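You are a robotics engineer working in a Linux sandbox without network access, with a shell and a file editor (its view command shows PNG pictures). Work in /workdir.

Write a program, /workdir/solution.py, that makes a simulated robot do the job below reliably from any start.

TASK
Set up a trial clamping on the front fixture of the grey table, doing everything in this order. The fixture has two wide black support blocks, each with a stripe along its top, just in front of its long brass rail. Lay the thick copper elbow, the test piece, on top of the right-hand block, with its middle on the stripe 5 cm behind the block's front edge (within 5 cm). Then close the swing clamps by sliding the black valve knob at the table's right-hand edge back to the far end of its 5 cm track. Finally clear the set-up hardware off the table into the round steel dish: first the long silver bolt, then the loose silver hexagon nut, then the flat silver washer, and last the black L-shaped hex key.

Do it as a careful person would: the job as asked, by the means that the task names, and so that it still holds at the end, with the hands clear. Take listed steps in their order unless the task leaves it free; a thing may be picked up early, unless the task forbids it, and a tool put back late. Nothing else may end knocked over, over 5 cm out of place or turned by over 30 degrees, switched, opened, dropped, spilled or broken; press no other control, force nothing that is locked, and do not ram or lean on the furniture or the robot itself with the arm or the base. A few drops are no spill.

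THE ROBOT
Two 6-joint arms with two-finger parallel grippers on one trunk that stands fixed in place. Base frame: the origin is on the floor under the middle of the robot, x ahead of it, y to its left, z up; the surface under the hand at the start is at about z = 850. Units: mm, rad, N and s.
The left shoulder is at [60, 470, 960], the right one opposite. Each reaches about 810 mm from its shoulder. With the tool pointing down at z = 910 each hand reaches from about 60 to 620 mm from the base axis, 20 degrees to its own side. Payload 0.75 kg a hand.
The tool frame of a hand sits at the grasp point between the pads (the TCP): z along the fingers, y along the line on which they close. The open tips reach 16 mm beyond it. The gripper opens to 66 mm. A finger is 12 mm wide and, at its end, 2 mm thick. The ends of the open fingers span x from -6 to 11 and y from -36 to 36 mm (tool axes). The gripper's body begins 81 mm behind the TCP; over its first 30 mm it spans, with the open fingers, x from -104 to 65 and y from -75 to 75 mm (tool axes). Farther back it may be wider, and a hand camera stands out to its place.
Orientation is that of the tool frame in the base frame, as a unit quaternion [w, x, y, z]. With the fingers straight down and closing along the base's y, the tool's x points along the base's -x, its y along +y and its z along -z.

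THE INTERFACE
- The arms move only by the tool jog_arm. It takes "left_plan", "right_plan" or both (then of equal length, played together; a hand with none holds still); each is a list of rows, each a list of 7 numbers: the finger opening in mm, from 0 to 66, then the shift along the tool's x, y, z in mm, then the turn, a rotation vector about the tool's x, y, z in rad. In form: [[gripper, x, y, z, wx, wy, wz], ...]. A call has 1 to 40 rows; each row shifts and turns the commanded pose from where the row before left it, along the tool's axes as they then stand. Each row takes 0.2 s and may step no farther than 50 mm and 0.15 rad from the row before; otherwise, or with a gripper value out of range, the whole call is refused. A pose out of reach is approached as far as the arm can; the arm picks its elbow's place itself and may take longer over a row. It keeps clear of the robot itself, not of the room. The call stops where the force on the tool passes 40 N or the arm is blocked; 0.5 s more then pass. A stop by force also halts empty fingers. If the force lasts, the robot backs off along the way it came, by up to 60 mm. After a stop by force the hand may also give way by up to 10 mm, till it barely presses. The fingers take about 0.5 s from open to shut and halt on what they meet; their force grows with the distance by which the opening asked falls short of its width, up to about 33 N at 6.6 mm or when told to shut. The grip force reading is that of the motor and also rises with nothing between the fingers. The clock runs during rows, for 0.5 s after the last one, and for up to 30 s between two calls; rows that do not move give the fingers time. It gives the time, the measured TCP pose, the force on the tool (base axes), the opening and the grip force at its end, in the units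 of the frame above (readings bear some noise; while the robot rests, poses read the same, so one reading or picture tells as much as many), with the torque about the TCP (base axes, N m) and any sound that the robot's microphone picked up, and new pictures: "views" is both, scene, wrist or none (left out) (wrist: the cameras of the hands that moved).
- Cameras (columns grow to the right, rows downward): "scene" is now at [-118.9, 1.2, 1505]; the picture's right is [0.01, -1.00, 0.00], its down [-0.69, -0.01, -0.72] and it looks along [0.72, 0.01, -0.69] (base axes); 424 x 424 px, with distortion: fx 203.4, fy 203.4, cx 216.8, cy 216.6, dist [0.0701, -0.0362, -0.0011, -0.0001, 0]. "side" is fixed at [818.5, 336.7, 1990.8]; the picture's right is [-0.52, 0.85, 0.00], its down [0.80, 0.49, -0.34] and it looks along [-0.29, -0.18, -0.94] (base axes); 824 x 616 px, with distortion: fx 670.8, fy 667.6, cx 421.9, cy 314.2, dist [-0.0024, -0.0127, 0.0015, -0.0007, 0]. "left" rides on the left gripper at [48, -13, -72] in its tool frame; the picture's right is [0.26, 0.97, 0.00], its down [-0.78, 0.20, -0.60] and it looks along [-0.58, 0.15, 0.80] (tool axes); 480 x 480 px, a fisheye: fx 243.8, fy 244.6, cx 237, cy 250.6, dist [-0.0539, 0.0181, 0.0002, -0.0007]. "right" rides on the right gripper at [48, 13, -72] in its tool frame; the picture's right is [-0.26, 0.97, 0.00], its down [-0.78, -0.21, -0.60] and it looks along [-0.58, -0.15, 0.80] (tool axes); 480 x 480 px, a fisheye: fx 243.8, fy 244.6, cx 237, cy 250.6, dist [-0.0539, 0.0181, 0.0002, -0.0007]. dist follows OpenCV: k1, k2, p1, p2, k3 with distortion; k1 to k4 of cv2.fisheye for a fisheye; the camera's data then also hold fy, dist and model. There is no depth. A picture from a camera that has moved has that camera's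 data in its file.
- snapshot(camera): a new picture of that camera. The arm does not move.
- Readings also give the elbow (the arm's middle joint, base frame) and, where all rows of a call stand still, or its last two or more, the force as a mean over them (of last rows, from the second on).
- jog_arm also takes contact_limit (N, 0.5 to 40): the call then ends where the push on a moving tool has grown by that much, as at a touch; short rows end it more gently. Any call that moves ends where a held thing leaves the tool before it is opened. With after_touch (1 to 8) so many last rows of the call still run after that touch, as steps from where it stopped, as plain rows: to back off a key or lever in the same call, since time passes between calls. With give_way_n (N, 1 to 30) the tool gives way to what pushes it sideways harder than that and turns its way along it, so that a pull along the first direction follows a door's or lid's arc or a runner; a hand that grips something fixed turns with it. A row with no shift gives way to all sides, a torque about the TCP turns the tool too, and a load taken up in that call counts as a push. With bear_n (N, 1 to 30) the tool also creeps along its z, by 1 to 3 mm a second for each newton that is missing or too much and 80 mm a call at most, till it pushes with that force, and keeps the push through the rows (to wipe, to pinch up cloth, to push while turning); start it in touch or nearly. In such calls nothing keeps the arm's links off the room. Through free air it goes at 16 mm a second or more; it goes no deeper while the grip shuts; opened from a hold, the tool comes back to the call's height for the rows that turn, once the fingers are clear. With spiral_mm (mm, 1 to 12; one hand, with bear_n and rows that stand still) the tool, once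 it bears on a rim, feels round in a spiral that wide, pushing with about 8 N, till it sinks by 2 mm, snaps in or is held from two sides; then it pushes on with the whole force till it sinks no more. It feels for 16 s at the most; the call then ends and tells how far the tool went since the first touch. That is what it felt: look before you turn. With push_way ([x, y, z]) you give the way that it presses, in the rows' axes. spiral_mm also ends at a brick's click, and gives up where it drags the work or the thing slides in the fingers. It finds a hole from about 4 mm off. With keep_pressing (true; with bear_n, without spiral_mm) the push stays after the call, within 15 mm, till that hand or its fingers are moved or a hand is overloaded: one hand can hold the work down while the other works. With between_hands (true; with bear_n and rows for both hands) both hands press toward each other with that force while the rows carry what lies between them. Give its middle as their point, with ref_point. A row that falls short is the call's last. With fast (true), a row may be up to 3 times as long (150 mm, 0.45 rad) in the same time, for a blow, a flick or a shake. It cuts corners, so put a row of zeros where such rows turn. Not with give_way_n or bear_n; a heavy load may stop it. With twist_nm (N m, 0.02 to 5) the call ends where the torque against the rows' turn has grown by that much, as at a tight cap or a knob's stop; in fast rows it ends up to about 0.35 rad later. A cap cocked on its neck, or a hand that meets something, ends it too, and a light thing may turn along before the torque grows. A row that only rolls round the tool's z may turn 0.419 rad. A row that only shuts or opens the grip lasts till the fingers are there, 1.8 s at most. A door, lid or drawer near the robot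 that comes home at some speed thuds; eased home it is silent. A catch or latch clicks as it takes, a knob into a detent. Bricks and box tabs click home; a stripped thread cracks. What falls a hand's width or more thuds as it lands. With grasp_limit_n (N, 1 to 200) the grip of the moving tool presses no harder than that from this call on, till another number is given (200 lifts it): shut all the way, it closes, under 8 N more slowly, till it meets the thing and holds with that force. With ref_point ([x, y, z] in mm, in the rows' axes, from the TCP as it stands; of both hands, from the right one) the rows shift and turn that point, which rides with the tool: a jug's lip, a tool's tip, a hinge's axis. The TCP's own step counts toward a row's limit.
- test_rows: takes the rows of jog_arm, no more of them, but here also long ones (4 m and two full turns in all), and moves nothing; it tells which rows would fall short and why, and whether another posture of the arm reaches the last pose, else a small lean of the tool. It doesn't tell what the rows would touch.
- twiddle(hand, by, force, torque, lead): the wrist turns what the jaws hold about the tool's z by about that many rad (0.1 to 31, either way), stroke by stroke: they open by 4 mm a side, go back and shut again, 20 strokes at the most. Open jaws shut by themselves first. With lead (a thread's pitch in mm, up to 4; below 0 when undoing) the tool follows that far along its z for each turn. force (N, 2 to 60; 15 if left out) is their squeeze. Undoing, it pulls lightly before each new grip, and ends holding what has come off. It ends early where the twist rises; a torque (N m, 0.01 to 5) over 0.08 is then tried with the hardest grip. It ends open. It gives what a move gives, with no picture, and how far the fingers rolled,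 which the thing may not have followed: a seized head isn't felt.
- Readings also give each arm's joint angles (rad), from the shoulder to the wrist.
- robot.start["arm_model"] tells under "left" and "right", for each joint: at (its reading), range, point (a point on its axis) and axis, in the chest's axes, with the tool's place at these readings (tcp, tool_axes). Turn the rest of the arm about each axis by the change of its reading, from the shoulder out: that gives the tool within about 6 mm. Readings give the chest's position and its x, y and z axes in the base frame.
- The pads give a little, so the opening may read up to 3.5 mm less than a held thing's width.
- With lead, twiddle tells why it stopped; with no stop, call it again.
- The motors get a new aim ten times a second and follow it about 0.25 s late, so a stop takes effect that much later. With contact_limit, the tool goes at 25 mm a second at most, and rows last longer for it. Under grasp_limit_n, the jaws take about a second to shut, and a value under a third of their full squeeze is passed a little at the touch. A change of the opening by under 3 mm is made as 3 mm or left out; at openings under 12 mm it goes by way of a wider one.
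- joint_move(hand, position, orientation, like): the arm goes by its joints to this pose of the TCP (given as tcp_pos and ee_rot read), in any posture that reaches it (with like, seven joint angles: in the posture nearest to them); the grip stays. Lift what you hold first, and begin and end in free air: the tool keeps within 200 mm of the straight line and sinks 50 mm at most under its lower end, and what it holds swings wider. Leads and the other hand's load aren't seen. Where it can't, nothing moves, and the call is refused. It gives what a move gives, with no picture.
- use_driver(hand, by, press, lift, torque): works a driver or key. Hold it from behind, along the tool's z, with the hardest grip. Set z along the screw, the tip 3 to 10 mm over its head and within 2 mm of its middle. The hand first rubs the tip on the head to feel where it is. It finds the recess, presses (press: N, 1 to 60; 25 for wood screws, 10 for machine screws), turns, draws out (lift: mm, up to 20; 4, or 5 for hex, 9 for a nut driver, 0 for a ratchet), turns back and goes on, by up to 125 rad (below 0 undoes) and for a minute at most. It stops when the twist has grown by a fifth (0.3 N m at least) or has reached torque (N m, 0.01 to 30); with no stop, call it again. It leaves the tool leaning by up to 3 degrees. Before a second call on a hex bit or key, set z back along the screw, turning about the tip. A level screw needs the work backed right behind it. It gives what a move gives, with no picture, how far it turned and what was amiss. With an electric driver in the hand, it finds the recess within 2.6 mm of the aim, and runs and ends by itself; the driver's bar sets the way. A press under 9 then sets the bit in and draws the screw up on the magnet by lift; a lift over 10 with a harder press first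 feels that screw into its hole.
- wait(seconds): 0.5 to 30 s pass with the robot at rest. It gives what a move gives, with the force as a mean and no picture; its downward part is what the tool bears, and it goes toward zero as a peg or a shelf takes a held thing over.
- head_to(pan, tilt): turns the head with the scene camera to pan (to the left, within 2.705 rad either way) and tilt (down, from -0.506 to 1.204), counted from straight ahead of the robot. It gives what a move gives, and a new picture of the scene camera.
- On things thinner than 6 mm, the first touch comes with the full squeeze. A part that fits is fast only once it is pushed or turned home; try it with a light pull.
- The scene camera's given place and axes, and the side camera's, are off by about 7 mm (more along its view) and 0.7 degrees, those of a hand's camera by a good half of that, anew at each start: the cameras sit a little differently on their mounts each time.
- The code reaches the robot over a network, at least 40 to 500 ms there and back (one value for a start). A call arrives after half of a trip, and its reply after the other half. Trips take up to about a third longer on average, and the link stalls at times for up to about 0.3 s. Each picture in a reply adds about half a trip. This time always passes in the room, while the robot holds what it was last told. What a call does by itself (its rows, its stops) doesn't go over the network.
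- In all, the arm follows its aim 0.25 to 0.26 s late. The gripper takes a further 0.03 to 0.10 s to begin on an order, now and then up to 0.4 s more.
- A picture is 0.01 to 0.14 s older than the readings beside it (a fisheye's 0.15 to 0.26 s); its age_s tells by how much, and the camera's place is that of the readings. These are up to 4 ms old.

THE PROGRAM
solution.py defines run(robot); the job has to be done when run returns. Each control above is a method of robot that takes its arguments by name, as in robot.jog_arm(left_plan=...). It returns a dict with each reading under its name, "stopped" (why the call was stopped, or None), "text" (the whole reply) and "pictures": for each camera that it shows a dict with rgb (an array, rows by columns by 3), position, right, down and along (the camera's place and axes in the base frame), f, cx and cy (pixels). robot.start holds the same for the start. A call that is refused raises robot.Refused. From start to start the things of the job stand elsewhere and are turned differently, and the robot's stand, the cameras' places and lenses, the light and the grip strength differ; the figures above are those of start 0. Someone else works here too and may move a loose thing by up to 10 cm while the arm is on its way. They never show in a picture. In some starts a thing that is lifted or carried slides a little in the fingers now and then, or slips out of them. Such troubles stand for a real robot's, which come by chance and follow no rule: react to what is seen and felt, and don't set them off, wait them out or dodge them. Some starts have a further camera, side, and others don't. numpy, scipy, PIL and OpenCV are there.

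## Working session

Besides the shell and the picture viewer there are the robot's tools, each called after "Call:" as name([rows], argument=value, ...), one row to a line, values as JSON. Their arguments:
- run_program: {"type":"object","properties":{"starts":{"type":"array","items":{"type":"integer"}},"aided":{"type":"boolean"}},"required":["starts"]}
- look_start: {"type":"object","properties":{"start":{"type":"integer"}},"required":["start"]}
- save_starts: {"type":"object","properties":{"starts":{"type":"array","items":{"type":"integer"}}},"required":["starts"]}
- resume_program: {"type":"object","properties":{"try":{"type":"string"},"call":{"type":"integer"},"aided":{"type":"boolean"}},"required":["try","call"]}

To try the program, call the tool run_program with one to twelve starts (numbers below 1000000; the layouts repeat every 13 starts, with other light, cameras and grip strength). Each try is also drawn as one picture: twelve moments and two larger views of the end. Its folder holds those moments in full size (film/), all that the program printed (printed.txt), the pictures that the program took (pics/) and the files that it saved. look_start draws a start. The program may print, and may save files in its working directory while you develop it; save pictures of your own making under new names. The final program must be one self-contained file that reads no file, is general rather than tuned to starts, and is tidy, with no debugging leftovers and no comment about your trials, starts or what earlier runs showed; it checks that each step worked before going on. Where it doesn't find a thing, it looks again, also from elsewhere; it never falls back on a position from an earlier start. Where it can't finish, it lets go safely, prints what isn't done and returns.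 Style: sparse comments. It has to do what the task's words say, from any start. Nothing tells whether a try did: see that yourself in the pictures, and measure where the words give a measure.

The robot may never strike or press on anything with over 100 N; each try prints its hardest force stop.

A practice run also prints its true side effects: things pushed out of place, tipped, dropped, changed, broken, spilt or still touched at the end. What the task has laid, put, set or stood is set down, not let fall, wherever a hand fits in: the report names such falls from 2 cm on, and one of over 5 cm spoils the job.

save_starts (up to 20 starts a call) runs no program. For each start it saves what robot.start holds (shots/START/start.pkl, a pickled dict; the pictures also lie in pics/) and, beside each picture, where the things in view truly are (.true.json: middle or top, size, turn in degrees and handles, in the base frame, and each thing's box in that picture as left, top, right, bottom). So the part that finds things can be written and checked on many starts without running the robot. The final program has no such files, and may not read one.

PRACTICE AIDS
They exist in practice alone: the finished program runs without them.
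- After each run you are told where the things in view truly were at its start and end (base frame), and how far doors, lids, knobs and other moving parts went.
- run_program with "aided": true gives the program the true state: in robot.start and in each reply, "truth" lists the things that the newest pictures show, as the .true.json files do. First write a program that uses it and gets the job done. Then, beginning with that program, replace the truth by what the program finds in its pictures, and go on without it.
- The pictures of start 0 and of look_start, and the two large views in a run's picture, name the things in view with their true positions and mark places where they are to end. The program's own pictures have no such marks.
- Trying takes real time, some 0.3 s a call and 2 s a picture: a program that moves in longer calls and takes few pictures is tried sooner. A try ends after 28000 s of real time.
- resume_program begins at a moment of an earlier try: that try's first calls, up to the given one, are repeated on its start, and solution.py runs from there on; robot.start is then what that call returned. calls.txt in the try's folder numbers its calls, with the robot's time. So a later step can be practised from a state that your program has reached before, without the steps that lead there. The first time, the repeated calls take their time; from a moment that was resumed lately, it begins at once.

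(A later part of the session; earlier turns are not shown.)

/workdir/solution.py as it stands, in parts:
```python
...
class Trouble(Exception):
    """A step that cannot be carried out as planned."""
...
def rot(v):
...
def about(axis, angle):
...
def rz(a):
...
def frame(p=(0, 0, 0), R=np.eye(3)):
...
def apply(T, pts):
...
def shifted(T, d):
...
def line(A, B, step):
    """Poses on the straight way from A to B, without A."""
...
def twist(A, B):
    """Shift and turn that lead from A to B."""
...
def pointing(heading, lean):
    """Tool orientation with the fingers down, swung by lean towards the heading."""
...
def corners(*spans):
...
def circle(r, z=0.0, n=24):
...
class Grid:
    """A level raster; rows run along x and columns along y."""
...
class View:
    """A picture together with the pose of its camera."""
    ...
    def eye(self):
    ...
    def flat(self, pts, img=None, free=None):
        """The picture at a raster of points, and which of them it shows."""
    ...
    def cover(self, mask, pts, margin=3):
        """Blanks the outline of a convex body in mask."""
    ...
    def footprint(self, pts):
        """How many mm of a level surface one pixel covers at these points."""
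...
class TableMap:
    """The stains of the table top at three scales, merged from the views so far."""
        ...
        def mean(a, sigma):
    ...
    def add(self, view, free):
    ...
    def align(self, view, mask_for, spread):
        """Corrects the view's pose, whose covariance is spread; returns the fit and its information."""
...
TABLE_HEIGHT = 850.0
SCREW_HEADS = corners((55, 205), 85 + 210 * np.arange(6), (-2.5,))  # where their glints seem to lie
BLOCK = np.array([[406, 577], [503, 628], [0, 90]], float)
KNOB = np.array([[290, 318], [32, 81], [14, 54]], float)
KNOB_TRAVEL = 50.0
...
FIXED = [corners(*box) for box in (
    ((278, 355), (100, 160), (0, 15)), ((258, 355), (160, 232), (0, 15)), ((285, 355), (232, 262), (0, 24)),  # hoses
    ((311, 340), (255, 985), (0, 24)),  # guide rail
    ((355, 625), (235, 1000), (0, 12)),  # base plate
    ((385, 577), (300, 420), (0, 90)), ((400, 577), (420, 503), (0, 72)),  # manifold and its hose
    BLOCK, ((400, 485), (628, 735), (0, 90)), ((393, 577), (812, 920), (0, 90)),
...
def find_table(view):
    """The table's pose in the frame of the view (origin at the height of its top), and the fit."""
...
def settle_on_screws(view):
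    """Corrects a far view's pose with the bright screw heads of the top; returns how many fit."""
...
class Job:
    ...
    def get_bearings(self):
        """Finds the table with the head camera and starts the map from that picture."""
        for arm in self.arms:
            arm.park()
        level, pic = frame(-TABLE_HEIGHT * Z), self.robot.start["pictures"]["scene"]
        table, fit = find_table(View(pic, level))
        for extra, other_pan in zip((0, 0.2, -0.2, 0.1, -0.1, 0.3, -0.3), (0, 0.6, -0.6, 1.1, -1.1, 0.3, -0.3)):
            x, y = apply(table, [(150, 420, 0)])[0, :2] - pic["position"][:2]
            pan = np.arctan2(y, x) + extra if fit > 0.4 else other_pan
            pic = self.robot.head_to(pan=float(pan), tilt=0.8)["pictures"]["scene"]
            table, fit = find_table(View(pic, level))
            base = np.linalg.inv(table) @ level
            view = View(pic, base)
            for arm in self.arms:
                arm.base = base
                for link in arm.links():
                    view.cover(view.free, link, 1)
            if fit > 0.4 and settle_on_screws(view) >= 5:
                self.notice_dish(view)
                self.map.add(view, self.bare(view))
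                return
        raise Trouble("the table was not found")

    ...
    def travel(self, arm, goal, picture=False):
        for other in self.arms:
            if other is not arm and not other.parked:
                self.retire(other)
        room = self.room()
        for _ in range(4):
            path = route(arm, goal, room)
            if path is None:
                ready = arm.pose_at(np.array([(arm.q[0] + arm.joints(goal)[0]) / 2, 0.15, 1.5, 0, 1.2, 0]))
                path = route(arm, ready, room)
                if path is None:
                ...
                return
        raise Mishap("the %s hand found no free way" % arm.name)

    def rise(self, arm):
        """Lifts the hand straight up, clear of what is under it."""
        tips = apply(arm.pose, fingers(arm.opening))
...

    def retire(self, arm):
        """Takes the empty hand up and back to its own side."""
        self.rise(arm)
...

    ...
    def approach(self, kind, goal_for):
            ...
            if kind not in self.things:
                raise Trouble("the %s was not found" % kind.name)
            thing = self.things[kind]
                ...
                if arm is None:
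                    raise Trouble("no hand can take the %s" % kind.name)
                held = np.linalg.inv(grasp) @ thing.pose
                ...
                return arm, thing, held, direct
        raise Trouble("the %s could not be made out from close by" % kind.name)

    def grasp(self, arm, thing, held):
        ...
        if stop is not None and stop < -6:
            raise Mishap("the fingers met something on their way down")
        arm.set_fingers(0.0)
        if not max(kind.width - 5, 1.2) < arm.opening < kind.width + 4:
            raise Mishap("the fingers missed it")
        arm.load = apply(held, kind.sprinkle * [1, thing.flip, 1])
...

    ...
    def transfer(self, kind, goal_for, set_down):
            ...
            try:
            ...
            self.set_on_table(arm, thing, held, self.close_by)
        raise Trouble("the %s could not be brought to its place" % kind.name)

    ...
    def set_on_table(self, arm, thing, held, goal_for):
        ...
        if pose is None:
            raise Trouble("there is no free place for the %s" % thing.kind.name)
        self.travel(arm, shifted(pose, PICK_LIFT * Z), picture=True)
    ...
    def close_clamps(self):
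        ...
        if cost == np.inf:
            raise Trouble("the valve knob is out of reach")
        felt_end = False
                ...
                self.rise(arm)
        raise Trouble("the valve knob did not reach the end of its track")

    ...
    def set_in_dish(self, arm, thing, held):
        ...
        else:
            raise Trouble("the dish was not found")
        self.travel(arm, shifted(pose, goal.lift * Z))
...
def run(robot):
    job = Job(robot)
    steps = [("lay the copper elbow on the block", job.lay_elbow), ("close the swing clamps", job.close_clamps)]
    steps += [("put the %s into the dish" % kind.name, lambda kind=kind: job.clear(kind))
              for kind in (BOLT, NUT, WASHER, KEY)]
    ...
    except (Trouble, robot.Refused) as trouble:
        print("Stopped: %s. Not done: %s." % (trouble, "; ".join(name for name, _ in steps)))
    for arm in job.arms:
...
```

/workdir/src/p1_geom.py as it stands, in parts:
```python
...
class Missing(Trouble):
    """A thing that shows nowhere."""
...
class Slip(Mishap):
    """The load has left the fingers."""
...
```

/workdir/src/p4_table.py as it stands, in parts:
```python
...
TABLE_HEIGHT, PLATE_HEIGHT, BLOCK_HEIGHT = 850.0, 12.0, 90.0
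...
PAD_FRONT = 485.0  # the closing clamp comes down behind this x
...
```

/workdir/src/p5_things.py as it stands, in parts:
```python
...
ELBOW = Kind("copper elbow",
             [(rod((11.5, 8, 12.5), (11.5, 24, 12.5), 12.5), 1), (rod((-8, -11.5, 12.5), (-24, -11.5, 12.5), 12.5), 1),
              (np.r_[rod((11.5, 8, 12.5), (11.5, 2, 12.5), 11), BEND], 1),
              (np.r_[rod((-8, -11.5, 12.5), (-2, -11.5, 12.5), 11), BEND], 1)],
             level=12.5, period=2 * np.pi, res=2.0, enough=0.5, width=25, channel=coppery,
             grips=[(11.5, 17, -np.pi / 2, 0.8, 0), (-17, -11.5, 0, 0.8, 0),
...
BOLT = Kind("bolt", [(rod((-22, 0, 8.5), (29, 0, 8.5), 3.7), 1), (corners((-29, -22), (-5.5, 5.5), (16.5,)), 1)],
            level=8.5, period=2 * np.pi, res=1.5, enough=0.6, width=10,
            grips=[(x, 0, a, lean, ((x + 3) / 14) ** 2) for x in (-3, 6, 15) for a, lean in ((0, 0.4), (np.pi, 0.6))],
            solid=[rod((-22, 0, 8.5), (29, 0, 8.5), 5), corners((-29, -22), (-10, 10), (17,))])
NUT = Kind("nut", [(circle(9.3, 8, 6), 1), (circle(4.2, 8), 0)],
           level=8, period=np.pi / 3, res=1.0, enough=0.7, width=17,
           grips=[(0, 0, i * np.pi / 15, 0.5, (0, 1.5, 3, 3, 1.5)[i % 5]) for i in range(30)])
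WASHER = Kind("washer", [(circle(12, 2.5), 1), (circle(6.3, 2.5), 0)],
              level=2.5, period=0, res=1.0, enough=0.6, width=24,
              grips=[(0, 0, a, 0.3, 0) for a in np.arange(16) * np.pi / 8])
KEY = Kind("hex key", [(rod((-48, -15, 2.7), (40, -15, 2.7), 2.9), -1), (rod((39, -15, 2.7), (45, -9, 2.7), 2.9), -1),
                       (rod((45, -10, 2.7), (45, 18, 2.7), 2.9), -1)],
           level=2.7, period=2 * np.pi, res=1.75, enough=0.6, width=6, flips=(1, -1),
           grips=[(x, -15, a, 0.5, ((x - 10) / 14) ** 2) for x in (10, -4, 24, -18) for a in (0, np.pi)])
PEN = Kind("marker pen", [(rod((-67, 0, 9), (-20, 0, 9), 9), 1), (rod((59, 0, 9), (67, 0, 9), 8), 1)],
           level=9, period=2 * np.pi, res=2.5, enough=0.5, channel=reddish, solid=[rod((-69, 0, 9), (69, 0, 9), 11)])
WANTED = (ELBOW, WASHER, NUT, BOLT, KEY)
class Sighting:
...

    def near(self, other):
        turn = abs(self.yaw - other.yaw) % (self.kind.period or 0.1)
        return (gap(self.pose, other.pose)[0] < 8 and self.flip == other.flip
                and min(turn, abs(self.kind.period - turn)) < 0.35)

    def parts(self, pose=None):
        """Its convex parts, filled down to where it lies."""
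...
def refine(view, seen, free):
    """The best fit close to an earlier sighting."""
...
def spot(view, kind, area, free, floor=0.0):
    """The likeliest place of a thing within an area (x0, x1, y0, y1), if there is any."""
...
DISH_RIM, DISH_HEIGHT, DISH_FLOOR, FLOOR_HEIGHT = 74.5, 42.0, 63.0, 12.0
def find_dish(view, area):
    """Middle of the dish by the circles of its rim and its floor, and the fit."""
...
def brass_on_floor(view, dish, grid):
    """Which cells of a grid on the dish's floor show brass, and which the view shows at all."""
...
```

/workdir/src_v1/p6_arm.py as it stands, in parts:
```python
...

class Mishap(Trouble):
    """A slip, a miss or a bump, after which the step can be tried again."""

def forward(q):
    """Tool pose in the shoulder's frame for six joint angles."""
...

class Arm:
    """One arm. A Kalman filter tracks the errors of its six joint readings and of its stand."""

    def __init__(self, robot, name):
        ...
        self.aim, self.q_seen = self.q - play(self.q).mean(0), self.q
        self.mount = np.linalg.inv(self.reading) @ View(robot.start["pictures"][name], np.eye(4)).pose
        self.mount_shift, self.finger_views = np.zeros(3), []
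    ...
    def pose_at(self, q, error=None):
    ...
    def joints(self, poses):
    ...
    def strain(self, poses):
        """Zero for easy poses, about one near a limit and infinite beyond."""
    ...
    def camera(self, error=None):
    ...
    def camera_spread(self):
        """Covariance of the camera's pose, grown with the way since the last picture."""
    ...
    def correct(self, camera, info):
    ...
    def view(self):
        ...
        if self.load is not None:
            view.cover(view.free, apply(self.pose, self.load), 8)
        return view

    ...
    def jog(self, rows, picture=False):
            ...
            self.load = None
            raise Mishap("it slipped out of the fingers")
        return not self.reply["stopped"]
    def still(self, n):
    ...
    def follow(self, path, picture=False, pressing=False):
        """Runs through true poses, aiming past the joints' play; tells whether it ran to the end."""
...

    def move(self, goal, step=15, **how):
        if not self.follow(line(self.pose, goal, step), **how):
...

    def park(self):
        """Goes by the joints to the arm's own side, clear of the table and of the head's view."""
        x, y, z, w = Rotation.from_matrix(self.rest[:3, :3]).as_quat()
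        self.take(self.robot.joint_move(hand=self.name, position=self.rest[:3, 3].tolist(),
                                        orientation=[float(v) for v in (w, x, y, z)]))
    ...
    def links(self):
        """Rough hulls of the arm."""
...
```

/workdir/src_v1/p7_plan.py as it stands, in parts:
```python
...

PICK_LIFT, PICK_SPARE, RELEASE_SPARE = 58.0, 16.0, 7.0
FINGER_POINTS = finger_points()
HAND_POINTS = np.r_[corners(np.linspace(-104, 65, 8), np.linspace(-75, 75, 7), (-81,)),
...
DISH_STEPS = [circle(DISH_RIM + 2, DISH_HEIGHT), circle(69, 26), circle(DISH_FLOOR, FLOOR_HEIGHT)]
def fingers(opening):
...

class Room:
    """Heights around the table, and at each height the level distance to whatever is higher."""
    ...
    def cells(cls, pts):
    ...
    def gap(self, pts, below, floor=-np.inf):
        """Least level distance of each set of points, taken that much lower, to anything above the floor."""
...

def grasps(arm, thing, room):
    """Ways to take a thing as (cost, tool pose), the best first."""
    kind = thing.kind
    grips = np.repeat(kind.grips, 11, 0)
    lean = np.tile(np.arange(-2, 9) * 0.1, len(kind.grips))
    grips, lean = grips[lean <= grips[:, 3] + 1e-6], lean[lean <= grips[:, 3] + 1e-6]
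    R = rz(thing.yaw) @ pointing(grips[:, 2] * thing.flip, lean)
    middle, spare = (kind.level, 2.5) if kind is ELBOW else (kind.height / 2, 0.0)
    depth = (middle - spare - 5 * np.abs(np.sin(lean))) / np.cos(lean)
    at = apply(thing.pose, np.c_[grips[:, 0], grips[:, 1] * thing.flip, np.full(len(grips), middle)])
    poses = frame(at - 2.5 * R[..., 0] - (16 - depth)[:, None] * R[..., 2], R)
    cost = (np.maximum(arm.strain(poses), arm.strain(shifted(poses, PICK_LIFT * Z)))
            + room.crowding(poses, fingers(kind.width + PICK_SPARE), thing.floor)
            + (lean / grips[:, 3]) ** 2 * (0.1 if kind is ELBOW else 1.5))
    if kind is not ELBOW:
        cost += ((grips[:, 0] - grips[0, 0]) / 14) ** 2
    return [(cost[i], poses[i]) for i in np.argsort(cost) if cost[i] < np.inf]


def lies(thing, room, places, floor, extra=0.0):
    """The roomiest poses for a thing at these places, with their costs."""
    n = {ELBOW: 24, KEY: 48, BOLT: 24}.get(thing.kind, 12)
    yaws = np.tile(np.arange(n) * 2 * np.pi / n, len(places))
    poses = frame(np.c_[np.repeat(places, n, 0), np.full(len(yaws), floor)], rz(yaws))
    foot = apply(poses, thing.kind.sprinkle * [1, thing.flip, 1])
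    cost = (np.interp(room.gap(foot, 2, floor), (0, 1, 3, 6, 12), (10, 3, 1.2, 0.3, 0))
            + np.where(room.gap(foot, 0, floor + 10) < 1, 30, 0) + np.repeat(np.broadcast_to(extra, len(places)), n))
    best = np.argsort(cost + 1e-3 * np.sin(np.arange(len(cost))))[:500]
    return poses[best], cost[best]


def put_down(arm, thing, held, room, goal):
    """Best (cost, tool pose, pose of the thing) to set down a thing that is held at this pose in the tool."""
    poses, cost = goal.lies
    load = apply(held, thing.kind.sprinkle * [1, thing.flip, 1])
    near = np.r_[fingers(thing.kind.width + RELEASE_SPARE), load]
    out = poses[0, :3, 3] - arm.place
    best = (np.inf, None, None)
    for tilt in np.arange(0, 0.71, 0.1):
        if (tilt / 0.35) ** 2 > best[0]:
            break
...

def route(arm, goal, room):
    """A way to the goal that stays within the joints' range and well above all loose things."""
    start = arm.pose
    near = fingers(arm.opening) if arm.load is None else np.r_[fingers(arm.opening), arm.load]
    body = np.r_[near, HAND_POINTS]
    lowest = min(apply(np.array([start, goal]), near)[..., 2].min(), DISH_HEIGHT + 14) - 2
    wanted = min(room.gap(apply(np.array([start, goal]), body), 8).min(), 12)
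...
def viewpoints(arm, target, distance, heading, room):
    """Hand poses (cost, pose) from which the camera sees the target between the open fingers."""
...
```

```bash
cd /workdir && cat > dev/sub.py <<'EOF'
def sub(f,a,b,n=1):
    f='/workdir/src/'+f
    s=open(f).read(); assert s.count(a)>=1,(f,a); open(f,'w').write(s.replace(a,b) if n==0 else s.replace(a,b,n))
def between(f,a,b,new):
    f='/workdir/src/'+f
    s=open(f).read(); i=s.index(a); j=s.index(b,i) if b else len(s); open(f,'w').write(s[:i]+new+s[j:])
EOF
python - <<'EOF'
exec(open('/workdir/dev/sub.py').read())
between('p5_things.py','    def near(self, other):','    def parts(','''    def near(self, other):
        far, turn = gap(self.pose, other.pose)
        return far < 8 and turn < 0.35 and self.flip == other.flip

''')
between('p6_arm.py','class Mishap(Trouble):','def forward','')
sub('p6_arm.py','''class Arm:
''','''class Load:
    """A thing in the fingers, with its pose in the tool's frame."""

    def __init__(self, thing, held):
        self.thing, self.held, self.foot = thing, held, apply(held, thing.foot)


class Arm:
''')
sub('p6_arm.py','''            view.cover(view.free, apply(self.pose, self.load), 8)
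''','''            for part in self.load.thing.parts(self.pose @ self.load.held):
                view.cover(view.free, part, 10)
''')
sub('p6_arm.py','''            raise Mishap("it slipped out of the fingers")''','''            raise Slip("it slipped out of the fingers")''')
between('p6_arm.py','    def move(self, goal','    def park(self)','''    def move(self, goal, step=12, picture=False):
        """Goes straight to the goal; the joints' friction alone can stop a stretched arm on the way."""
        for _ in range(4):
            before = self.pose
            if self.follow(line(before, goal, step), picture):
                return
            if gap(before, self.pose)[0] < 1:
                break
        raise Mishap("the %s arm was stopped" % self.name)

    def steer(self, goal):
        """Moves to the goal and corrects by the readings."""
        for _ in range(3):
            self.move(goal)
            if np.linalg.norm((self.pose - goal)[:2, 3]) < 1.3 and gap(self.pose, goal)[1] < 0.02:
                break

    def feel(self, pose, way, beyond, step=3.0):
        """Edges along the way to the pose and beyond; tells how far past it the hand was held up, if it was."""
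        def reached():
            return (self.pose - pose)[:3, 3] @ way

        asked, lost = reached(), 0.0
        for stage in np.r_[np.arange(-12, asked + 3, -7)[::-1], np.arange(-6, beyond + 0.1, step)]:
            before = reached()
            free = self.follow(line(self.pose, shifted(pose, stage * way), 4), pressing=True)
            short = stage - asked - (reached() - before)
            lost = lost + short if short > step / 4 else 0.0
            asked = stage if free else reached()
            if lost > (0.75 * step if reached() > -7 else 6.5):
                self.follow([self.pose])
                return reached()
        return None

    def set_fingers(self, opening):
        self.grip = opening
        for _ in range(3):
            if self.jog(self.still(3)):
                break

''')
# ---- p7
sub('p7_plan.py','''PICK_LIFT, PICK_SPARE, RELEASE_SPARE = 58.0, 16.0, 7.0
''','''CARRY_HEIGHT = DISH_HEIGHT + 16
WIDE_SPARE, NARROW_SPARE = 16.0, 8.0
''')
sub('p7_plan.py','''class Room:''','''def above(pose, floor):
    """The pose from which the hand goes down to this one."""
    return shifted(pose, max(CARRY_HEIGHT - floor, 34) * Z)


class Room:''')
between('p7_plan.py','def grasps(','def route(','''def grasps(arm, thing, room):
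    """Ways to take a thing as (cost, tool pose, opening)."""
    kind = thing.kind
    grips = np.repeat(kind.grips, 11, 0)
    lean = np.tile(np.arange(-2, 9) * 0.1, len(kind.grips))
    grips, lean = grips[lean <= grips[:, 3] + 1e-6], lean[lean <= grips[:, 3] + 1e-6]
    R = rz(thing.yaw) @ pointing(grips[:, 2] * thing.flip, lean)
    middle, spare = (kind.level, 2.5) if kind is ELBOW else (kind.height / 2, 0.0)
    depth = (middle - spare - 5 * np.abs(np.sin(lean))) / np.cos(lean)
    at = apply(thing.pose, np.c_[grips[:, 0], grips[:, 1] * thing.flip, np.full(len(grips), middle)])
    poses = frame(at - 2.5 * R[..., 0] - (16 - depth)[:, None] * R[..., 2], R)
    openings = kind.width + np.array([WIDE_SPARE, NARROW_SPARE])
    crowding = np.array([room.crowding(poses, fingers(opening), thing.floor) for opening in openings]) + [[0], [2.5]]
    cost = (np.maximum(arm.strain(poses), arm.strain(above(poses, thing.floor))) + crowding.min(0) + grips[:, 4]
            + (lean / grips[:, 3]) ** 2 * (0.1 if kind is ELBOW else 1.5))
    return [option for option in zip(cost, poses, openings[crowding.argmin(0)]) if option[0] < np.inf]


class Goal:
    """The roomiest poses for a thing at some places of one floor, with their costs."""

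    def __init__(self, thing, room, places, floor, extra=0.0):
        n = {ELBOW: 24, KEY: 48, BOLT: 24}.get(thing.kind, 12)
        yaws = np.tile(np.arange(n) * 2 * np.pi / n, len(places))
        poses = frame(np.c_[np.repeat(places, n, 0), np.full(len(yaws), floor)], rz(yaws))
        foot = apply(poses, thing.foot)
        cost = (np.interp(room.gap(foot, 2, floor), (0, 1, 3, 6, 12), (10, 3, 1.2, 0.3, 0))
                + np.where(room.gap(foot, 0, floor + 10) < 1, 30, 0)
                + np.where(foot[..., 0].max(-1) > PAD_FRONT - 11, np.inf, 0)
                + np.repeat(np.broadcast_to(extra, len(places)), n))
        best = np.argsort(cost + 1e-3 * np.sin(np.arange(len(cost))))[:500]
        self.poses, self.costs, self.floor = poses[best], cost[best], floor


def put_down(arm, load, room, goal):
    """Best (cost, tool pose, pose of the thing) to set a load down at the goal."""
    near = np.r_[fingers(load.thing.kind.width + NARROW_SPARE), load.foot]
    out = goal.poses[0, :3, 3] - arm.place
    best = (np.inf, None, None)
    for tilt in np.arange(0, 0.71, 0.1):
        if (tilt / 0.35) ** 2 > best[0]:
            break
        tipping = about(np.cross(out, Z) / np.linalg.norm(out[:2]), tilt)
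        tools = frame(goal.poses[:, :3, 3], tipping @ goal.poses[:, :3, :3]) @ np.linalg.inv(load.held)
        tools[:, 2, 3] += goal.floor - apply(tools, near)[..., 2].min(-1)
        fall = (tools @ load.held)[:, 2, 3] - goal.floor
        total = (goal.costs + (tilt / 0.35) ** 2 + np.where(fall > 13, np.inf, (fall / 7) ** 2)
                 + np.maximum(arm.strain(tools), arm.strain(above(tools, goal.floor))))
        if arm.load is not None:
            total += 0.4 * np.abs(arm.joints(tools) - arm.q)[:, 5]
        ok = np.flatnonzero(total < best[0])
        if len(ok):
            total = total[ok] + room.crowding(tools[ok], near, goal.floor)
            i = total.argmin()
            if total[i] < best[0]:
                best = (total[i], tools[ok[i]], goal.poses[ok[i]])
    return best


def near_points(arm):
    """Points of the fingers and of what they hold, in the tool's frame."""
    return fingers(arm.opening) if arm.load is None else np.r_[fingers(arm.opening), arm.load.foot]


''')
sub('p7_plan.py','''    start = arm.pose
    near = fingers(arm.opening) if arm.load is None else np.r_[fingers(arm.opening), arm.load]
''','''    start, near = arm.pose, near_points(arm)
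''')
sub('p7_plan.py','DISH_HEIGHT + 14) - 2','CARRY_HEIGHT - 2) - 2')
EOF
cat > src/p8_job.py <<'EOF'


# ---------------------------------------------------------------- the job

ELBOW_SPOT = np.array([BLOCK[0, 0] + 44, BLOCK[1].mean() - 17])
FLOORS = {0.0: (-10, 312, -10, 1215), PLATE_HEIGHT: (325, 580, 235, 1000), BLOCK_HEIGHT: (*BLOCK[0], *BLOCK[1])}
FREE_PLACES = corners(np.arange(50, 250, 25.0), np.arange(50, 860, 25.0))
DISH_GRID = Grid.around((0, 0), 64, 1.0, FLOOR_HEIGHT + 3)


def around(xy, reach, floor=0.0):
    x0, x1, y0, y1 = FLOORS[floor]
    return max(xy[0] - reach, x0), min(xy[0] + reach, x1), max(xy[1] - reach, y0), min(xy[1] + reach, y1)


def cheapest(options):
    return min(options, key=lambda option: option[0])


class Job:
    def __init__(self, robot):
        self.robot = robot
        self.arms = [Arm(robot, "left"), Arm(robot, "right")]
        self.map = TableMap()
        self.things, self.last_seen, self.done = {}, {}, set()
        self.dish, self.dish_blur = None, 9.0
        self.brass, self.contents, self.kept_free = np.zeros(DISH_GRID.pts.shape[:2], bool), [], []
        self.tolerance = 11.0

    # ------------------------------------------------ seeing

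    def get_bearings(self):
        """Finds the table with the head camera and starts the map from that picture."""
        for arm in self.arms:
            arm.park()
        level, pic = frame(-TABLE_HEIGHT * Z), self.robot.start["pictures"]["scene"]
        table, fit = find_table(View(pic, level))
        for extra, other_pan in zip((0, 0.2, -0.2, 0.1, -0.1, 0.3, -0.3), (0, 0.6, -0.6, 1.1, -1.1, 0.3, -0.3)):
            x, y = apply(table, [(150, 420, 0)])[0, :2] - pic["position"][:2]
            pan = np.arctan2(y, x) + extra if fit > 0.4 else other_pan
            pic = self.robot.head_to(pan=float(pan), tilt=0.8)["pictures"]["scene"]
            table, fit = find_table(View(pic, level))
            base = np.linalg.inv(table) @ level
            view = View(pic, base)
            for arm in self.arms:
                arm.base = base
                for link in arm.links():
                    view.cover(view.free, link, 1)
            if fit > 0.4 and settle_on_screws(view) >= 5:
                self.notice_dish(view)
                self.map.add(view, self.bare(view))
                return
        raise Trouble("the table was not found")

    def bare(self, view, floor=0.0, but=None):
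        """Mask of the pixels in which nothing known stands on that floor or hides a thing of this kind."""
        free, level = view.free.copy(), floor + (but.level if but else 0)
        bodies = [body for body in FIXED if body[:, 2].max() > floor]
        if self.dish is not None:
            bodies.append(np.r_[circle(DISH_RIM + 3, DISH_HEIGHT, 16), circle(68, 0, 16)] + np.r_[self.dish, 0])
        for body in bodies:
            view.cover(free, np.c_[body[:, :2], np.maximum(body[:, 2], min(level, body[:, 2].max()))], 1)
        for thing in self.things.values():
            for part in thing.parts() if thing.kind is not but else ():
                view.cover(free, part, 2)
        return free

    def locate_by_map(self, arm, view, spread):
        guess = view.pose.copy()
        for turn in [np.zeros(3)] + [s * axis for axis in (Z, X, Y) for s in (2, -2)]:
            view.pose = frame(guess[:3, 3], rot(turn * np.sqrt(np.diag(spread)[3:])) @ guess[:3, :3])
            fit, info = self.map.align(view, self.bare, spread * (1 + turn @ turn))
            off = twist(guess, view.pose)
            if fit > 0.4 and off @ np.linalg.solve(spread + np.diag([4] * 3 + [1e-4] * 3), off) < 50:
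                arm.correct(view.pose, info)
                return True
        return False

    @staticmethod
    def locate_by_block(arm, view):
        shift, fit = find_block(view)
        if fit > 0.3:
            arm.correct(shifted(view.pose, -shift), np.diag([0.5] * 3 + [0] * 3))
        return fit > 0.3

    def look(self, arm, floor=0.0):
        """Locates the hand by its latest picture and brings the things on that floor up to date."""
        spread, view = arm.camera_spread(), arm.view()
        on_block = floor == BLOCK_HEIGHT
        view.sure = self.locate_by_block(arm, view) if on_block else self.locate_by_map(arm, view, spread)
        view.pose = arm.camera()
        if view.sure and not on_block:
            view.shows_dish = self.notice_dish(view)
        if view.sure or floor > 0:
            held = {a.load.thing.kind for a in self.arms if a.load is not None}
            for kind in (ELBOW,) if floor > 0 else (PEN, *WANTED):
                if kind not in self.done | held:
                    self.notice(view, kind, floor)
        if view.sure and not on_block:
            self.map.add(view, self.bare(view))
        return view

    def notice_dish(self, view):
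        xy, fit, known = self.dish, 0.0, self.dish is not None
        if known:
            shown = view.flat((circle(DISH_RIM, DISH_HEIGHT) + np.r_[xy, 0])[None])[1].mean()
            if shown < 0.4 or view.footprint(np.r_[xy, 0]) > max(2.2, self.dish_blur):
                return False
            xy, fit = find_dish(view, around(xy, 14))
        if fit < 0.3:
            wide = find_dish(view, around(self.dish, 130) if known else (20, 280, 20, 1100))
            xy, fit = max((xy, fit), wide, key=lambda found: found[1])
        if fit < 0.22:
            return False
        blur_mm = view.footprint(np.r_[xy, 0])
        if not known or np.linalg.norm(xy - self.dish) > 6 or blur_mm < 1.2 * self.dish_blur:
            self.dish, self.dish_blur = xy, blur_mm
            if blur_mm < 1.6:
                brass, seen = brass_on_floor(view, xy, DISH_GRID)
                self.brass[seen] = brass[seen]
        return True

    def notice(self, view, kind, floor):
        """Confirms or drops the known place of a thing, and looks for it while that place is in doubt."""
        known, free = self.things.get(kind), self.bare(view, floor, but=kind)
        if (known is not None and known.floor == floor and view.footprint(known.pose[:3, 3]) < max(1.3, known.blur_mm)
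                and view.flat(np.concatenate(known.parts(shifted(known.pose, 0 * Z)))[None], None, free)[1].mean() > 0.8):
            again = refine(view, known, free)
            if again.score < 0.85 * kind.enough:
                self.forget(kind)
            elif again.blur_mm < 1.3 * known.blur_mm or np.linalg.norm(again.xy - known.xy) > 4:
                self.things[kind] = again
        known, height = self.things.get(kind), view.eye[2] - floor
        x0, x1, y0, y1 = area = around(view.eye[:2] + 0.5 * height * view.pose[:2, 2], max(1.1 * height, 140), floor)
        if min(x1 - x0, y1 - y0) > 40 and (known is None or known.score < kind.enough + 0.15):
            found = spot(view, kind, area, free, floor)
            if found is not None and found.blur_mm < 1.9 and found.score > (kind.enough if known is None else
                                                                           known.score + 0.05):
                self.things[kind] = found

    def forget(self, kind):
        if kind in self.things:
            self.last_seen[kind] = self.things.pop(kind).pose[:3, 3]

    def look_at(self, target, distance, heading=0.0, arms=None):
        """Looks at a place with the hand that does it most easily; returns the view, if there is one."""
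        room = self.room()
        options = [(cost + 0.8 * arm.parked, arm, pose) for arm in arms or self.arms
                   for cost, pose in viewpoints(arm, np.array(target, float), distance, heading, room)]
        if not options:
            return None
        _, arm, pose = cheapest(options)
        if arm.load is None:
            arm.grip = 66.0
        self.travel(arm, pose, picture=True)
        return self.look(arm, target[2])

    def hiding_places(self, kinds):
        """Where to look next, as arguments for look_at."""
        lost = [kind for kind in kinds if kind in self.last_seen and kind not in self.things]
        for kind, heading in itertools.product(lost, (0, 1.3, -1.3)):
            yield self.last_seen[kind], 220, heading
        for y in (90, 280, 470, 660, 850):
            yield (130, y, 0), 260, 0
        if ELBOW in lost:
            yield (*ELBOW_SPOT, BLOCK_HEIGHT), 180, 0
            for y in (450, 560, 680):
                yield (370, y, PLATE_HEIGHT), 230, 0
        for a in np.arange(5) * 0.4 * np.pi if self.dish is not None else ():
            yield (*self.dish + 100 * rz(a)[:2, 0], 0), 200, a + np.pi
        for (x, heading), y in itertools.product(((200, 0.9), (60, -0.9)), range(60, 1150, 170)):
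            yield (x, y, 0), 230, heading

    def search(self, kinds):
        """Looks around until these things and the dish are found."""
        for place in self.hiding_places(kinds):
            if self.dish is not None and all(kind in self.things for kind in kinds):
                break
            self.look_at(*place)

    # ------------------------------------------------ moving

    def room(self, but=None):
        bodies = [circle(7, 3, 8) + head * [1, 1, 0] for head in SCREW_HEADS] + FIXED
        bodies += [circle(95, 170) + arm.place * [1, 1, 0] for arm in self.arms]
        bodies += [part for thing in self.things.values() if thing.kind is not but for part in thing.parts()]
        bodies.sort(key=lambda pts: pts[:, 2].max())
        if self.dish is not None:
            n, blobs = cv2.connectedComponents(self.brass.astype(np.uint8))
            screws = [DISH_GRID.pts[blobs == i] + 4 * Z for i in range(1, n) if (blobs == i).sum() > 5]
            kept = self.kept_free if KEY in self.things and but is not KEY else []
            bodies += [pts + np.r_[self.dish, 0] for pts in DISH_STEPS + kept + screws + self.contents]
        return Room(bodies)

    def travel(self, arm, goal, picture=False):
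        for other in self.arms:
            if other is not arm and not other.parked:
                self.retire(other)
        room = self.room()
        for _ in range(6):
            path = route(arm, goal, room)
            if path is None:
                ready = arm.pose_at(np.array([(arm.q[0] + arm.joints(goal)[0]) / 2, 0.15, 1.5, 0, 1.2, 0]))
                path = route(arm, ready, room)
                if path is None:
                    break
                arm.follow(path)
            elif arm.follow(path, picture):
                return
        raise Mishap("the %s hand found no free way" % arm.name)

    def rise(self, arm):
        """Lifts the hand straight up, clear of what is under it."""
        pts = apply(arm.pose, near_points(arm))
        lift = max(self.room().heights[Room.cells(pts)].max() + 25, CARRY_HEIGHT) - pts[:, 2].min()
        if lift > 5:
            arm.move(shifted(arm.pose, lift * Z))

    def retire(self, arm):
        """Takes the empty hand up and back to its own side."""
        self.rise(arm)
        for _ in range(4):
            path = route(arm, arm.base @ arm.rest, self.room())
            if path is None:
                break
            if arm.follow(path):
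                arm.parked = True
                return
        arm.follow(line(arm.pose, shifted(arm.pose, 90 * Z - 40 * arm.pose[:3, 2]), 20))
        arm.park()

    # ------------------------------------------------ picking and placing

    def plan(self, thing, goal_for):
        """The best (cost, arm, load, opening, pose of the thing when set down)."""
        room = self.room(but=thing.kind)
        options = [(cost + (0.5 if arm.parked else 0.1 * abs(arm.joints(pose)[5] - arm.q[5])), arm, pose, opening)
                   for arm in self.arms for cost, pose, opening in grasps(arm, thing, room)]
        goal, best = goal_for(thing, room), (np.inf, None, None, None, None)
        for cost, arm, pose, opening in sorted(options, key=lambda option: option[0]):
            if cost + goal.costs.min() < best[0] - 0.15:
                load = Load(thing, np.linalg.inv(pose) @ thing.pose)
                more, _, lie = put_down(arm, load, room, goal)
                best = cheapest([best, (cost + more, arm, load, opening, lie)])
        return best

    def pick(self, kind, goal_for):
        """Hovers over the thing until a close picture confirms its place, then takes it; returns the arm."""
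        load = None
        for attempt in range(7):
            self.search([kind])
            if kind not in self.things:
                raise Missing("the %s was not found" % kind.name)
            thing = self.things[kind]
            if load is None or not thing.near(load.thing):
                _, arm, load, opening, _ = self.plan(thing, goal_for)
                if arm is None:
                    _, arm, load, opening, _ = self.plan(thing, self.between_arms)
                if arm is None:
                    raise Trouble("no hand can take the %s" % kind.name)
            thing.blur_mm, arm.grip = 9.0, 66.0
            self.travel(arm, above(thing.pose @ np.linalg.inv(load.held), thing.floor), picture=True)
            sure = self.look(arm, thing.floor).sure
            seen = self.things.get(kind)
            if seen is thing and not (sure and attempt > 1):
                self.forget(kind)
            elif seen is not None and seen.near(thing):
                self.grasp(arm, Load(seen, load.held), opening)
                return arm
        raise Trouble("the %s could not be made out from close by" % kind.name)

    def grasp(self, arm, load, opening):
        kind, pose = load.thing.kind, load.thing.pose @ np.linalg.inv(load.held)
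        self.forget(kind)
        arm.grip = opening
        arm.steer(shifted(pose, (kind.height + 10) * Z))
        stop = arm.feel(pose, -Z, 0 if kind is ELBOW else 15)
        if stop is not None and stop < -7:
            raise Mishap("the fingers met something on their way down")
        arm.set_fingers(0.0)
        if not max(kind.width - 5, 1.2) < arm.opening < kind.width + 4:
            arm.set_fingers(opening)
            raise Mishap("the fingers missed it")
        arm.load = load
        arm.move(above(pose, load.thing.floor), 10)

    def placing(self, arm, goal_for):
        """Tool pose and pose of the thing to set the load down; out of reach, it is left for the other hand."""
        room = self.room()
        _, pose, lie = put_down(arm, arm.load, room, goal_for(arm.load.thing, room))
        if pose is None:
            self.set_on_table(arm, self.between_arms)
            raise Mishap("it has to be taken anew")
        return pose, lie

    @staticmethod
    def lower(arm, pose):
        """Lowers the load until the hand feels the ground; returns how far under the pose that is."""
        arm.steer(shifted(pose, 24 * Z))
        stop = arm.feel(pose, -Z, 18)
        return np.inf if stop is None else stop

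    @staticmethod
    def release(arm, pose, floor):
        arm.load = None
        arm.set_fingers(min(arm.opening + 1 + NARROW_SPARE, 66.0))
        arm.move(above(pose, floor), 10, picture=True)

    def close_by(self, thing, room):
        hand = next(arm for arm in self.arms if arm.load is not None).pose[:2, 3]
        return Goal(thing, room, FREE_PLACES, 0.0, np.linalg.norm(FREE_PLACES - hand, axis=1) / 100)

    def between_arms(self, thing, room):
        far = np.max([np.linalg.norm(FREE_PLACES - arm.place[:2], axis=1) for arm in self.arms], 0)
        return Goal(thing, room, FREE_PLACES, 0.0, far / 30)

    def set_on_table(self, arm, goal_for):
        kind, room = arm.load.thing.kind, self.room()
        _, pose, lie = put_down(arm, arm.load, room, goal_for(arm.load.thing, room))
        if pose is None:
            raise Trouble("there is no free place for the %s" % kind.name)
        self.travel(arm, above(pose, 0), picture=True)
        self.look(arm)
        self.lower(arm, pose)
        self.last_seen[kind] = lie[:3, 3]
        self.release(arm, pose, 0)
        self.look(arm)

    def transfer(self, kind, goal_for, set_down):
        for _ in range(10):
            try:
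                for arm in self.arms:
                    if not arm.parked:
                        self.rise(arm)
                set_down(next((arm for arm in self.arms if arm.load is not None), None) or self.pick(kind, goal_for))
                self.done.add(kind)
                return
            except Mishap as mishap:
                print("The %s: %s. Trying again." % (kind.name, mishap))
                if isinstance(mishap, Slip):
                    x, y = next(arm for arm in self.arms if not arm.parked).pose[:2, 3]
                    floor = 0 if x < 325 else BLOCK_HEIGHT if x > BLOCK[0, 0] - 20 else PLATE_HEIGHT
                    self.last_seen[kind] = np.array([x, y, floor])
        raise Trouble("the %s could not be brought to its place" % kind.name)

    def leave(self, arm):
        """Sets down whatever the hand still holds and takes it out of the way."""
        if arm.load is not None:
            self.rise(arm)
            self.set_on_table(arm, self.close_by)
        if not arm.parked:
            self.retire(arm)

    # ------------------------------------------------ the steps

    def lay_elbow(self):
        self.transfer(ELBOW, self.on_block, self.set_on_block)

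    @staticmethod
    def on_block(thing, room):
        short = np.arange(0.0, 13, 3)
        return Goal(thing, room, ELBOW_SPOT - short[:, None] * [1, 0], BLOCK_HEIGHT, (short / 10) ** 2)

    def set_on_block(self, arm):
        pose, lie = self.placing(arm, self.on_block)
        self.travel(arm, above(pose, BLOCK_HEIGHT), picture=True)
        self.look(arm, BLOCK_HEIGHT)
        if self.lower(arm, pose) == np.inf:
            raise Mishap("the hand did not feel the block")
        self.release(arm, pose, BLOCK_HEIGHT)
        self.last_seen[ELBOW] = lie[:3, 3]
        self.search([ELBOW])
        laid = self.things.get(ELBOW)
        if (laid is None or gap(laid.pose, lie)[0] > self.tolerance
                or apply(laid.pose, laid.foot)[:, 0].max() > PAD_FRONT - 14 + self.tolerance):
            self.tolerance += 3
            raise Mishap("it does not lie where it should")

    def close_clamps(self):
        c, room = corners(np.arange(-4, 5) * 0.15, np.arange(0.45, 0.9, 0.1)), self.room()
        R = pointing(c[:, 0], c[:, 1])
        touch = frame(np.array([KNOB[0, 0], KNOB[1].mean(), 38]) - 16 * R[..., 2] + 2.5 * R[..., 0], R)
        over, before, end = (shifted(touch, d) for d in ((-18, 0, 45), -18 * X, KNOB_TRAVEL * X))
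        options = []
        for arm in self.arms:
            cost = (np.max([arm.strain(poses) for poses in (over, before, shifted(end, 8 * X))], 0)
                    + c[:, 0] ** 2 + (c[:, 1] - 0.6) ** 2 + room.crowding(before, fingers(0), 21))
            options.append((cost.min(), arm, cost.argmin()))
        cost, arm, i = cheapest(options)
        if cost == np.inf:
            raise Trouble("the valve knob is out of reach")
        felt_end = False
        for heading in (0, 0, 0.4, -0.4, 0.2, -0.2):
            try:
                self.rise(arm)
                view = self.look_at((240, 65, 0), 210, heading, [arm])
                travel, fit = find_knob(view) if view and view.sure else (0, 0)
                if fit > 0.4 and travel > KNOB_TRAVEL - (3 if felt_end else 1):
                    return
                if fit > 0.4:
                    arm.grip = 0.0
                    self.travel(arm, over[i])
                    arm.steer(before[i])
                    arm.move(shifted(end[i], -20 * X), 4)
                    stop = arm.feel(end[i], X, 12, 1.5)
                    felt_end = stop is not None and stop > -7
                    arm.move(shifted(arm.pose, -15 * X), 8)
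            except Mishap as mishap:
                print("The valve knob: %s. Trying again." % mishap)
        raise Trouble("the valve knob did not reach the end of its track")

    def clear(self, kind):
        if not self.kept_free and KEY in self.things:
            lie = self.plan(self.things[KEY], self.in_dish)[4]
            if lie is not None:
                self.kept_free = self.things[KEY].parts(shifted(lie, -np.r_[self.dish, 0]))
        try:
            self.transfer(kind, self.in_dish, self.set_in_dish)
        except Missing:
            if kind not in self.last_seen or np.linalg.norm(self.last_seen[kind][:2] - self.dish) > DISH_RIM + 10:
                raise
            print("The %s was lost over the dish and is not on the table; taking it to be in the dish." % kind.name)
            self.done.add(kind)

    def in_dish(self, thing, room):
        if self.dish is None:
            raise Trouble("the dish was not found")
        places = corners(*[np.arange(-54, 55, 3.0)] * 2)
        return Goal(thing, room, places[np.linalg.norm(places, axis=1) < DISH_FLOOR - 8] + self.dish, FLOOR_HEIGHT)

    def set_in_dish(self, arm):
        thing, hover = arm.load.thing, None
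        for heading in (0, 1, -1, 0, 2, -2):
            pose, lie = self.placing(arm, self.in_dish)
            if hover is not None and gap(pose, hover)[0] < 50:
                break
            self.travel(arm, above(pose, FLOOR_HEIGHT), picture=True)
            self.dish_blur, hover = 9.0, pose
            if not self.look(arm).shows_dish:
                self.look_at((*self.dish, 0), 260, heading, [arm])
                hover = None
        else:
            raise Trouble("the dish was not found")
        self.travel(arm, above(pose, FLOOR_HEIGHT))
        if not -19 < self.lower(arm, pose) < 10:
            raise Mishap("the hand did not feel the floor of the dish")
        self.release(arm, pose, FLOOR_HEIGHT)
        self.look(arm)
        lie = shifted(lie, -np.r_[self.dish, 0])
        if np.linalg.norm(lie[:2, 3]) > DISH_RIM:
            self.last_seen[thing.kind] = np.r_[lie[:2, 3] + self.dish, 0]
            raise Mishap("the dish is no longer under it")
        self.contents += thing.parts(lie)


def run(robot):
    job = Job(robot)
    steps = [("lay the copper elbow on the block", job.lay_elbow), ("close the swing clamps", job.close_clamps)]
    steps += [("put the %s into the dish" % kind.name, lambda kind=kind: job.clear(kind))
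              for kind in (BOLT, NUT, WASHER, KEY)]
    try:
        job.get_bearings()
        job.search(WANTED)
        while steps:
            steps[0][1]()
            steps.pop(0)
    except Exception as trouble:
        print("Stopped: %s. Not done: %s." % (trouble, "; ".join(name for name, _ in steps)))
    for arm in sorted(job.arms, key=lambda arm: arm.load is None):
        for _ in range(3):
            try:
                job.leave(arm)
                break
            except (Trouble, robot.Refused) as trouble:
                print("The %s hand is not clear yet: %s." % (arm.name, trouble))
EOF
sed -i 's/known.parts(shifted(known.pose, 0 \* Z))/known.parts()/' src/p8_job.py
cat > dev/hook.py <<'EOF'


# ---- dev hook
import pickle as _pk, time as _tm, traceback as _tb, sys as _sys
np.set_printoptions(precision=1, suppress=True, linewidth=200)
_LOG = []
def _wrap(cls, name, after):
    f = getattr(cls, name)
    def g(self, *a, **k):
        r = f(self, *a, **k)
        after(self, r, *a, **k)
        return r
    setattr(cls, name, g)
def _al(self, r, view, m, spread): self.last = r[0]; self.tries = getattr(self, 'tries', 0) + 1
_wrap(TableMap, 'align', _al)
_look = Job.look
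def _lk(self, arm, floor=0.0):
    g = arm.camera(); p0 = arm.pose; old = dict(self.things); d0 = self.dish; self.map.tries = 0
    v = _look(self, arm, floor)
    ch = {k.name[0]: (t.xy.round(1).tolist(), int(np.degrees(t.yaw)), int(100 * t.score)) for k, t in self.things.items() if old.get(k) is not t}
    lost = [k.name for k in old if k not in self.things]
    print('L%d t%.0f %s at %s f%d m%.2f/%d dp %s da %.1f' % (len([e for e in _LOG if e[0] == 'look']), arm.reply['t'], arm.name[0], arm.pose[:3, 3].round(), floor, self.map.last, self.map.tries,
          (arm.pose - p0)[:3, 3], np.degrees(gap(p0, arm.pose)[1])), '' if v.sure else 'UNSURE', ch or '', ('LOST', lost) if lost else '', ('dish', self.dish) if self.dish is not d0 else '')
    _LOG.append(('look', v.pic, v.pose, arm.pose, arm.opening, arm.name, arm.q, arm.mount_shift, arm.load and arm.load.foot, self.dish, floor))
    return v
Job.look = _lk
_ST = []
def _jog(self, r, rows, picture=False):
    _ST.append((self.pose[:3, 3], self.reply[self.name + '_ft_force']))
    if self.reply['stopped']: print('  stop', self.name, self.pose[:3, 3], self.reply['stopped'][:75], self.reply[self.name + '_ft_force'])
    if picture and self.name in (self.reply.get('pictures') or {}): _LOG.append(('pic', self.reply['pictures'][self.name], self.camera(), self.pose, self.opening, self.name))
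_wrap(Arm, 'jog', _jog)
_wrap(Arm, 'set_fingers', lambda s, r, o: o or print('  shut %.1f at' % s.opening, s.pose[:3, 3]))
_feel = Arm.feel
def _fl(s, pose, way, *a):
    del _ST[:]; r0 = (s.pose - pose)[:3, 3] @ way
    r = _feel(s, pose, way, *a)
    print('  feel', r and round(r, 1), (s.pose - pose)[:3, 3], 'at', pose[:3, 3], 'lean %.0f' % np.degrees(np.arccos(-pose[2, 2])), '|', ' '.join('%.1f' % x for x in [r0] + [(p - pose[:3, 3]) @ way for p, f in _ST]), '| F', ' '.join('%.0f' % -(np.array(f) @ way) for p, f in _ST))
    return r
Arm.feel = _fl
_wrap(Job, 'plan', lambda s, r, th, g: print(' plan', th.kind.name, '%.1f' % r[0], r[1] and (r[1].name, float(r[3]), r[1].joints(th.pose @ np.linalg.inv(r[2].held)).round(2).tolist())))
_wrap(Job, 'placing', lambda s, r, arm, g: print(' placing', r[1][:3, 3], 'yaw %.0f' % np.degrees(np.arctan2(r[1][1, 0], r[1][0, 0]))))
_fb = find_block
def find_block(v):
    r = _fb(v); print('  block', r[0], '%.2f' % r[1]); return r
_fk = find_knob
def find_knob(v):
    r = _fk(v); print('  knob %.1f %.2f' % r); return r
_run = run
import builtins as _b
_out = open('dev.txt', 'w')
def print(*a):
    _b.print(*a, file=_out, flush=True)
    if not str(a[0]).startswith((' ', 'L')): _b.print(*[str(x)[:400] for x in a])
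    if str(a[0]).startswith('Stopped') and not isinstance(_sys.exc_info()[1], Trouble): _b.print(_tb.format_exc()[-600:])
def run(robot):
    t = _tm.process_time()
    try:
        _run(robot)
    except Exception:
        print(_tb.format_exc()[-390:]); print(' ', _tb.format_exc())
    print(' cpu %.0f' % (_tm.process_time() - t))
    _pk.dump(_LOG, open('log.pkl', 'wb'))
EOF
./build.sh && python -c "import ast;ast.parse(open('solution.py').read())" && (python -m pyflakes solution.py 2>/dev/null | head); cat dev/det1.py
```

```text
__name__='x';exec(open('/workdir/dev/crops.py').read())
res=[]
kinds=[k for k in (ELBOW,BOLT,NUT,WASHER,KEY) if len(sys.argv)<2 or k.name[0] in sys.argv[1]]
for i,(s,v) in list(enumerate(views))[::2]:
    th=truth(s);free=v.free.copy()
    v.cover(free,np.r_[circle(76,42,16),circle(68,0,16)]+th['screw dish'][0]*[1,1,0],1)
    m=v.eye[:2]+v.eye[2]*v.pose[:2,2]*.6
    area=(-10,310,max(m[1]-250,-10),max(m[1]+250,100))
    for k in kinds:
        c,yaw=th[k.name];t=time.time()
        ok=v.flat(apply(frame(c*[1,1,0],rz(yaw)),k.body)[None],None,free)[1].mean()>.9 and area[2]+k.radius<c[1]<area[3]-k.radius
        f=spot(v,k,area,free)
        good=[x for x in f if np.linalg.norm(x.xy-c[:2])<8];bad=[x for x in f if np.linalg.norm(x.xy-c[:2])>=k.radius+5]
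        g=good[0] if good else None
        e=((g.xy-c[:2])@rz(yaw)[:2,:2]).tolist()+[np.degrees((g.yaw-yaw+k.period/2)%k.period-k.period/2) if k.period else 0] if g else [np.nan]*3
        res.append((k.name,i,s,ok,v.footprint(c),g.score if g else 0,*e,bad[0].score if bad else 0,bad[0].xy if bad else None,time.time()-t))
for k in kinds:
    R=[r for r in res if r[0]==k.name];V=[r for r in R if r[3] and r[4]<1.8]
    print(k.name,len(V),'t %.2f'%np.mean([r[-1] for r in R]))
    print('  true',np.sort([int(100*r[5]) for r in V]))
    E=np.array([r[6:9] for r in V]);print('  err',np.nanmedian(E,0),np.nanpercentile(abs(E),[50,90,100],axis=0).ravel())
    print('  false',[(r[1],r[2],int(100*r[9]),r[10].astype(int).tolist()) for r in sorted(R,key=lambda r:-r[9])[:7] if r[9]>0])
    print('  weak',[(r[1],r[2],round(float(r[4]),1)) for r in sorted(V,key=lambda r:r[5])[:5]])
if len(sys.argv)<2 or 'd' in sys.argv[1]:
  o=[]
  for s,v in views[::2]+[(s,View(p,truebase(s))) for s,p in pickle.load(open('dev/scenes.pkl','rb'))]:
    c=truth(s)['screw dish'][0]
    if v.flat((circle(74,42)+c*[1,1,0])[None])[1].mean()<.6: continue
    t=time.time();xy,q=find_dish(v,(20,280,c[1]-200,c[1]+200));o.append((round(float(v.footprint(c)),1),int(100*q),*(xy-c[:2]).round().astype(int).tolist()))
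  print(o,time.time()-t)
```

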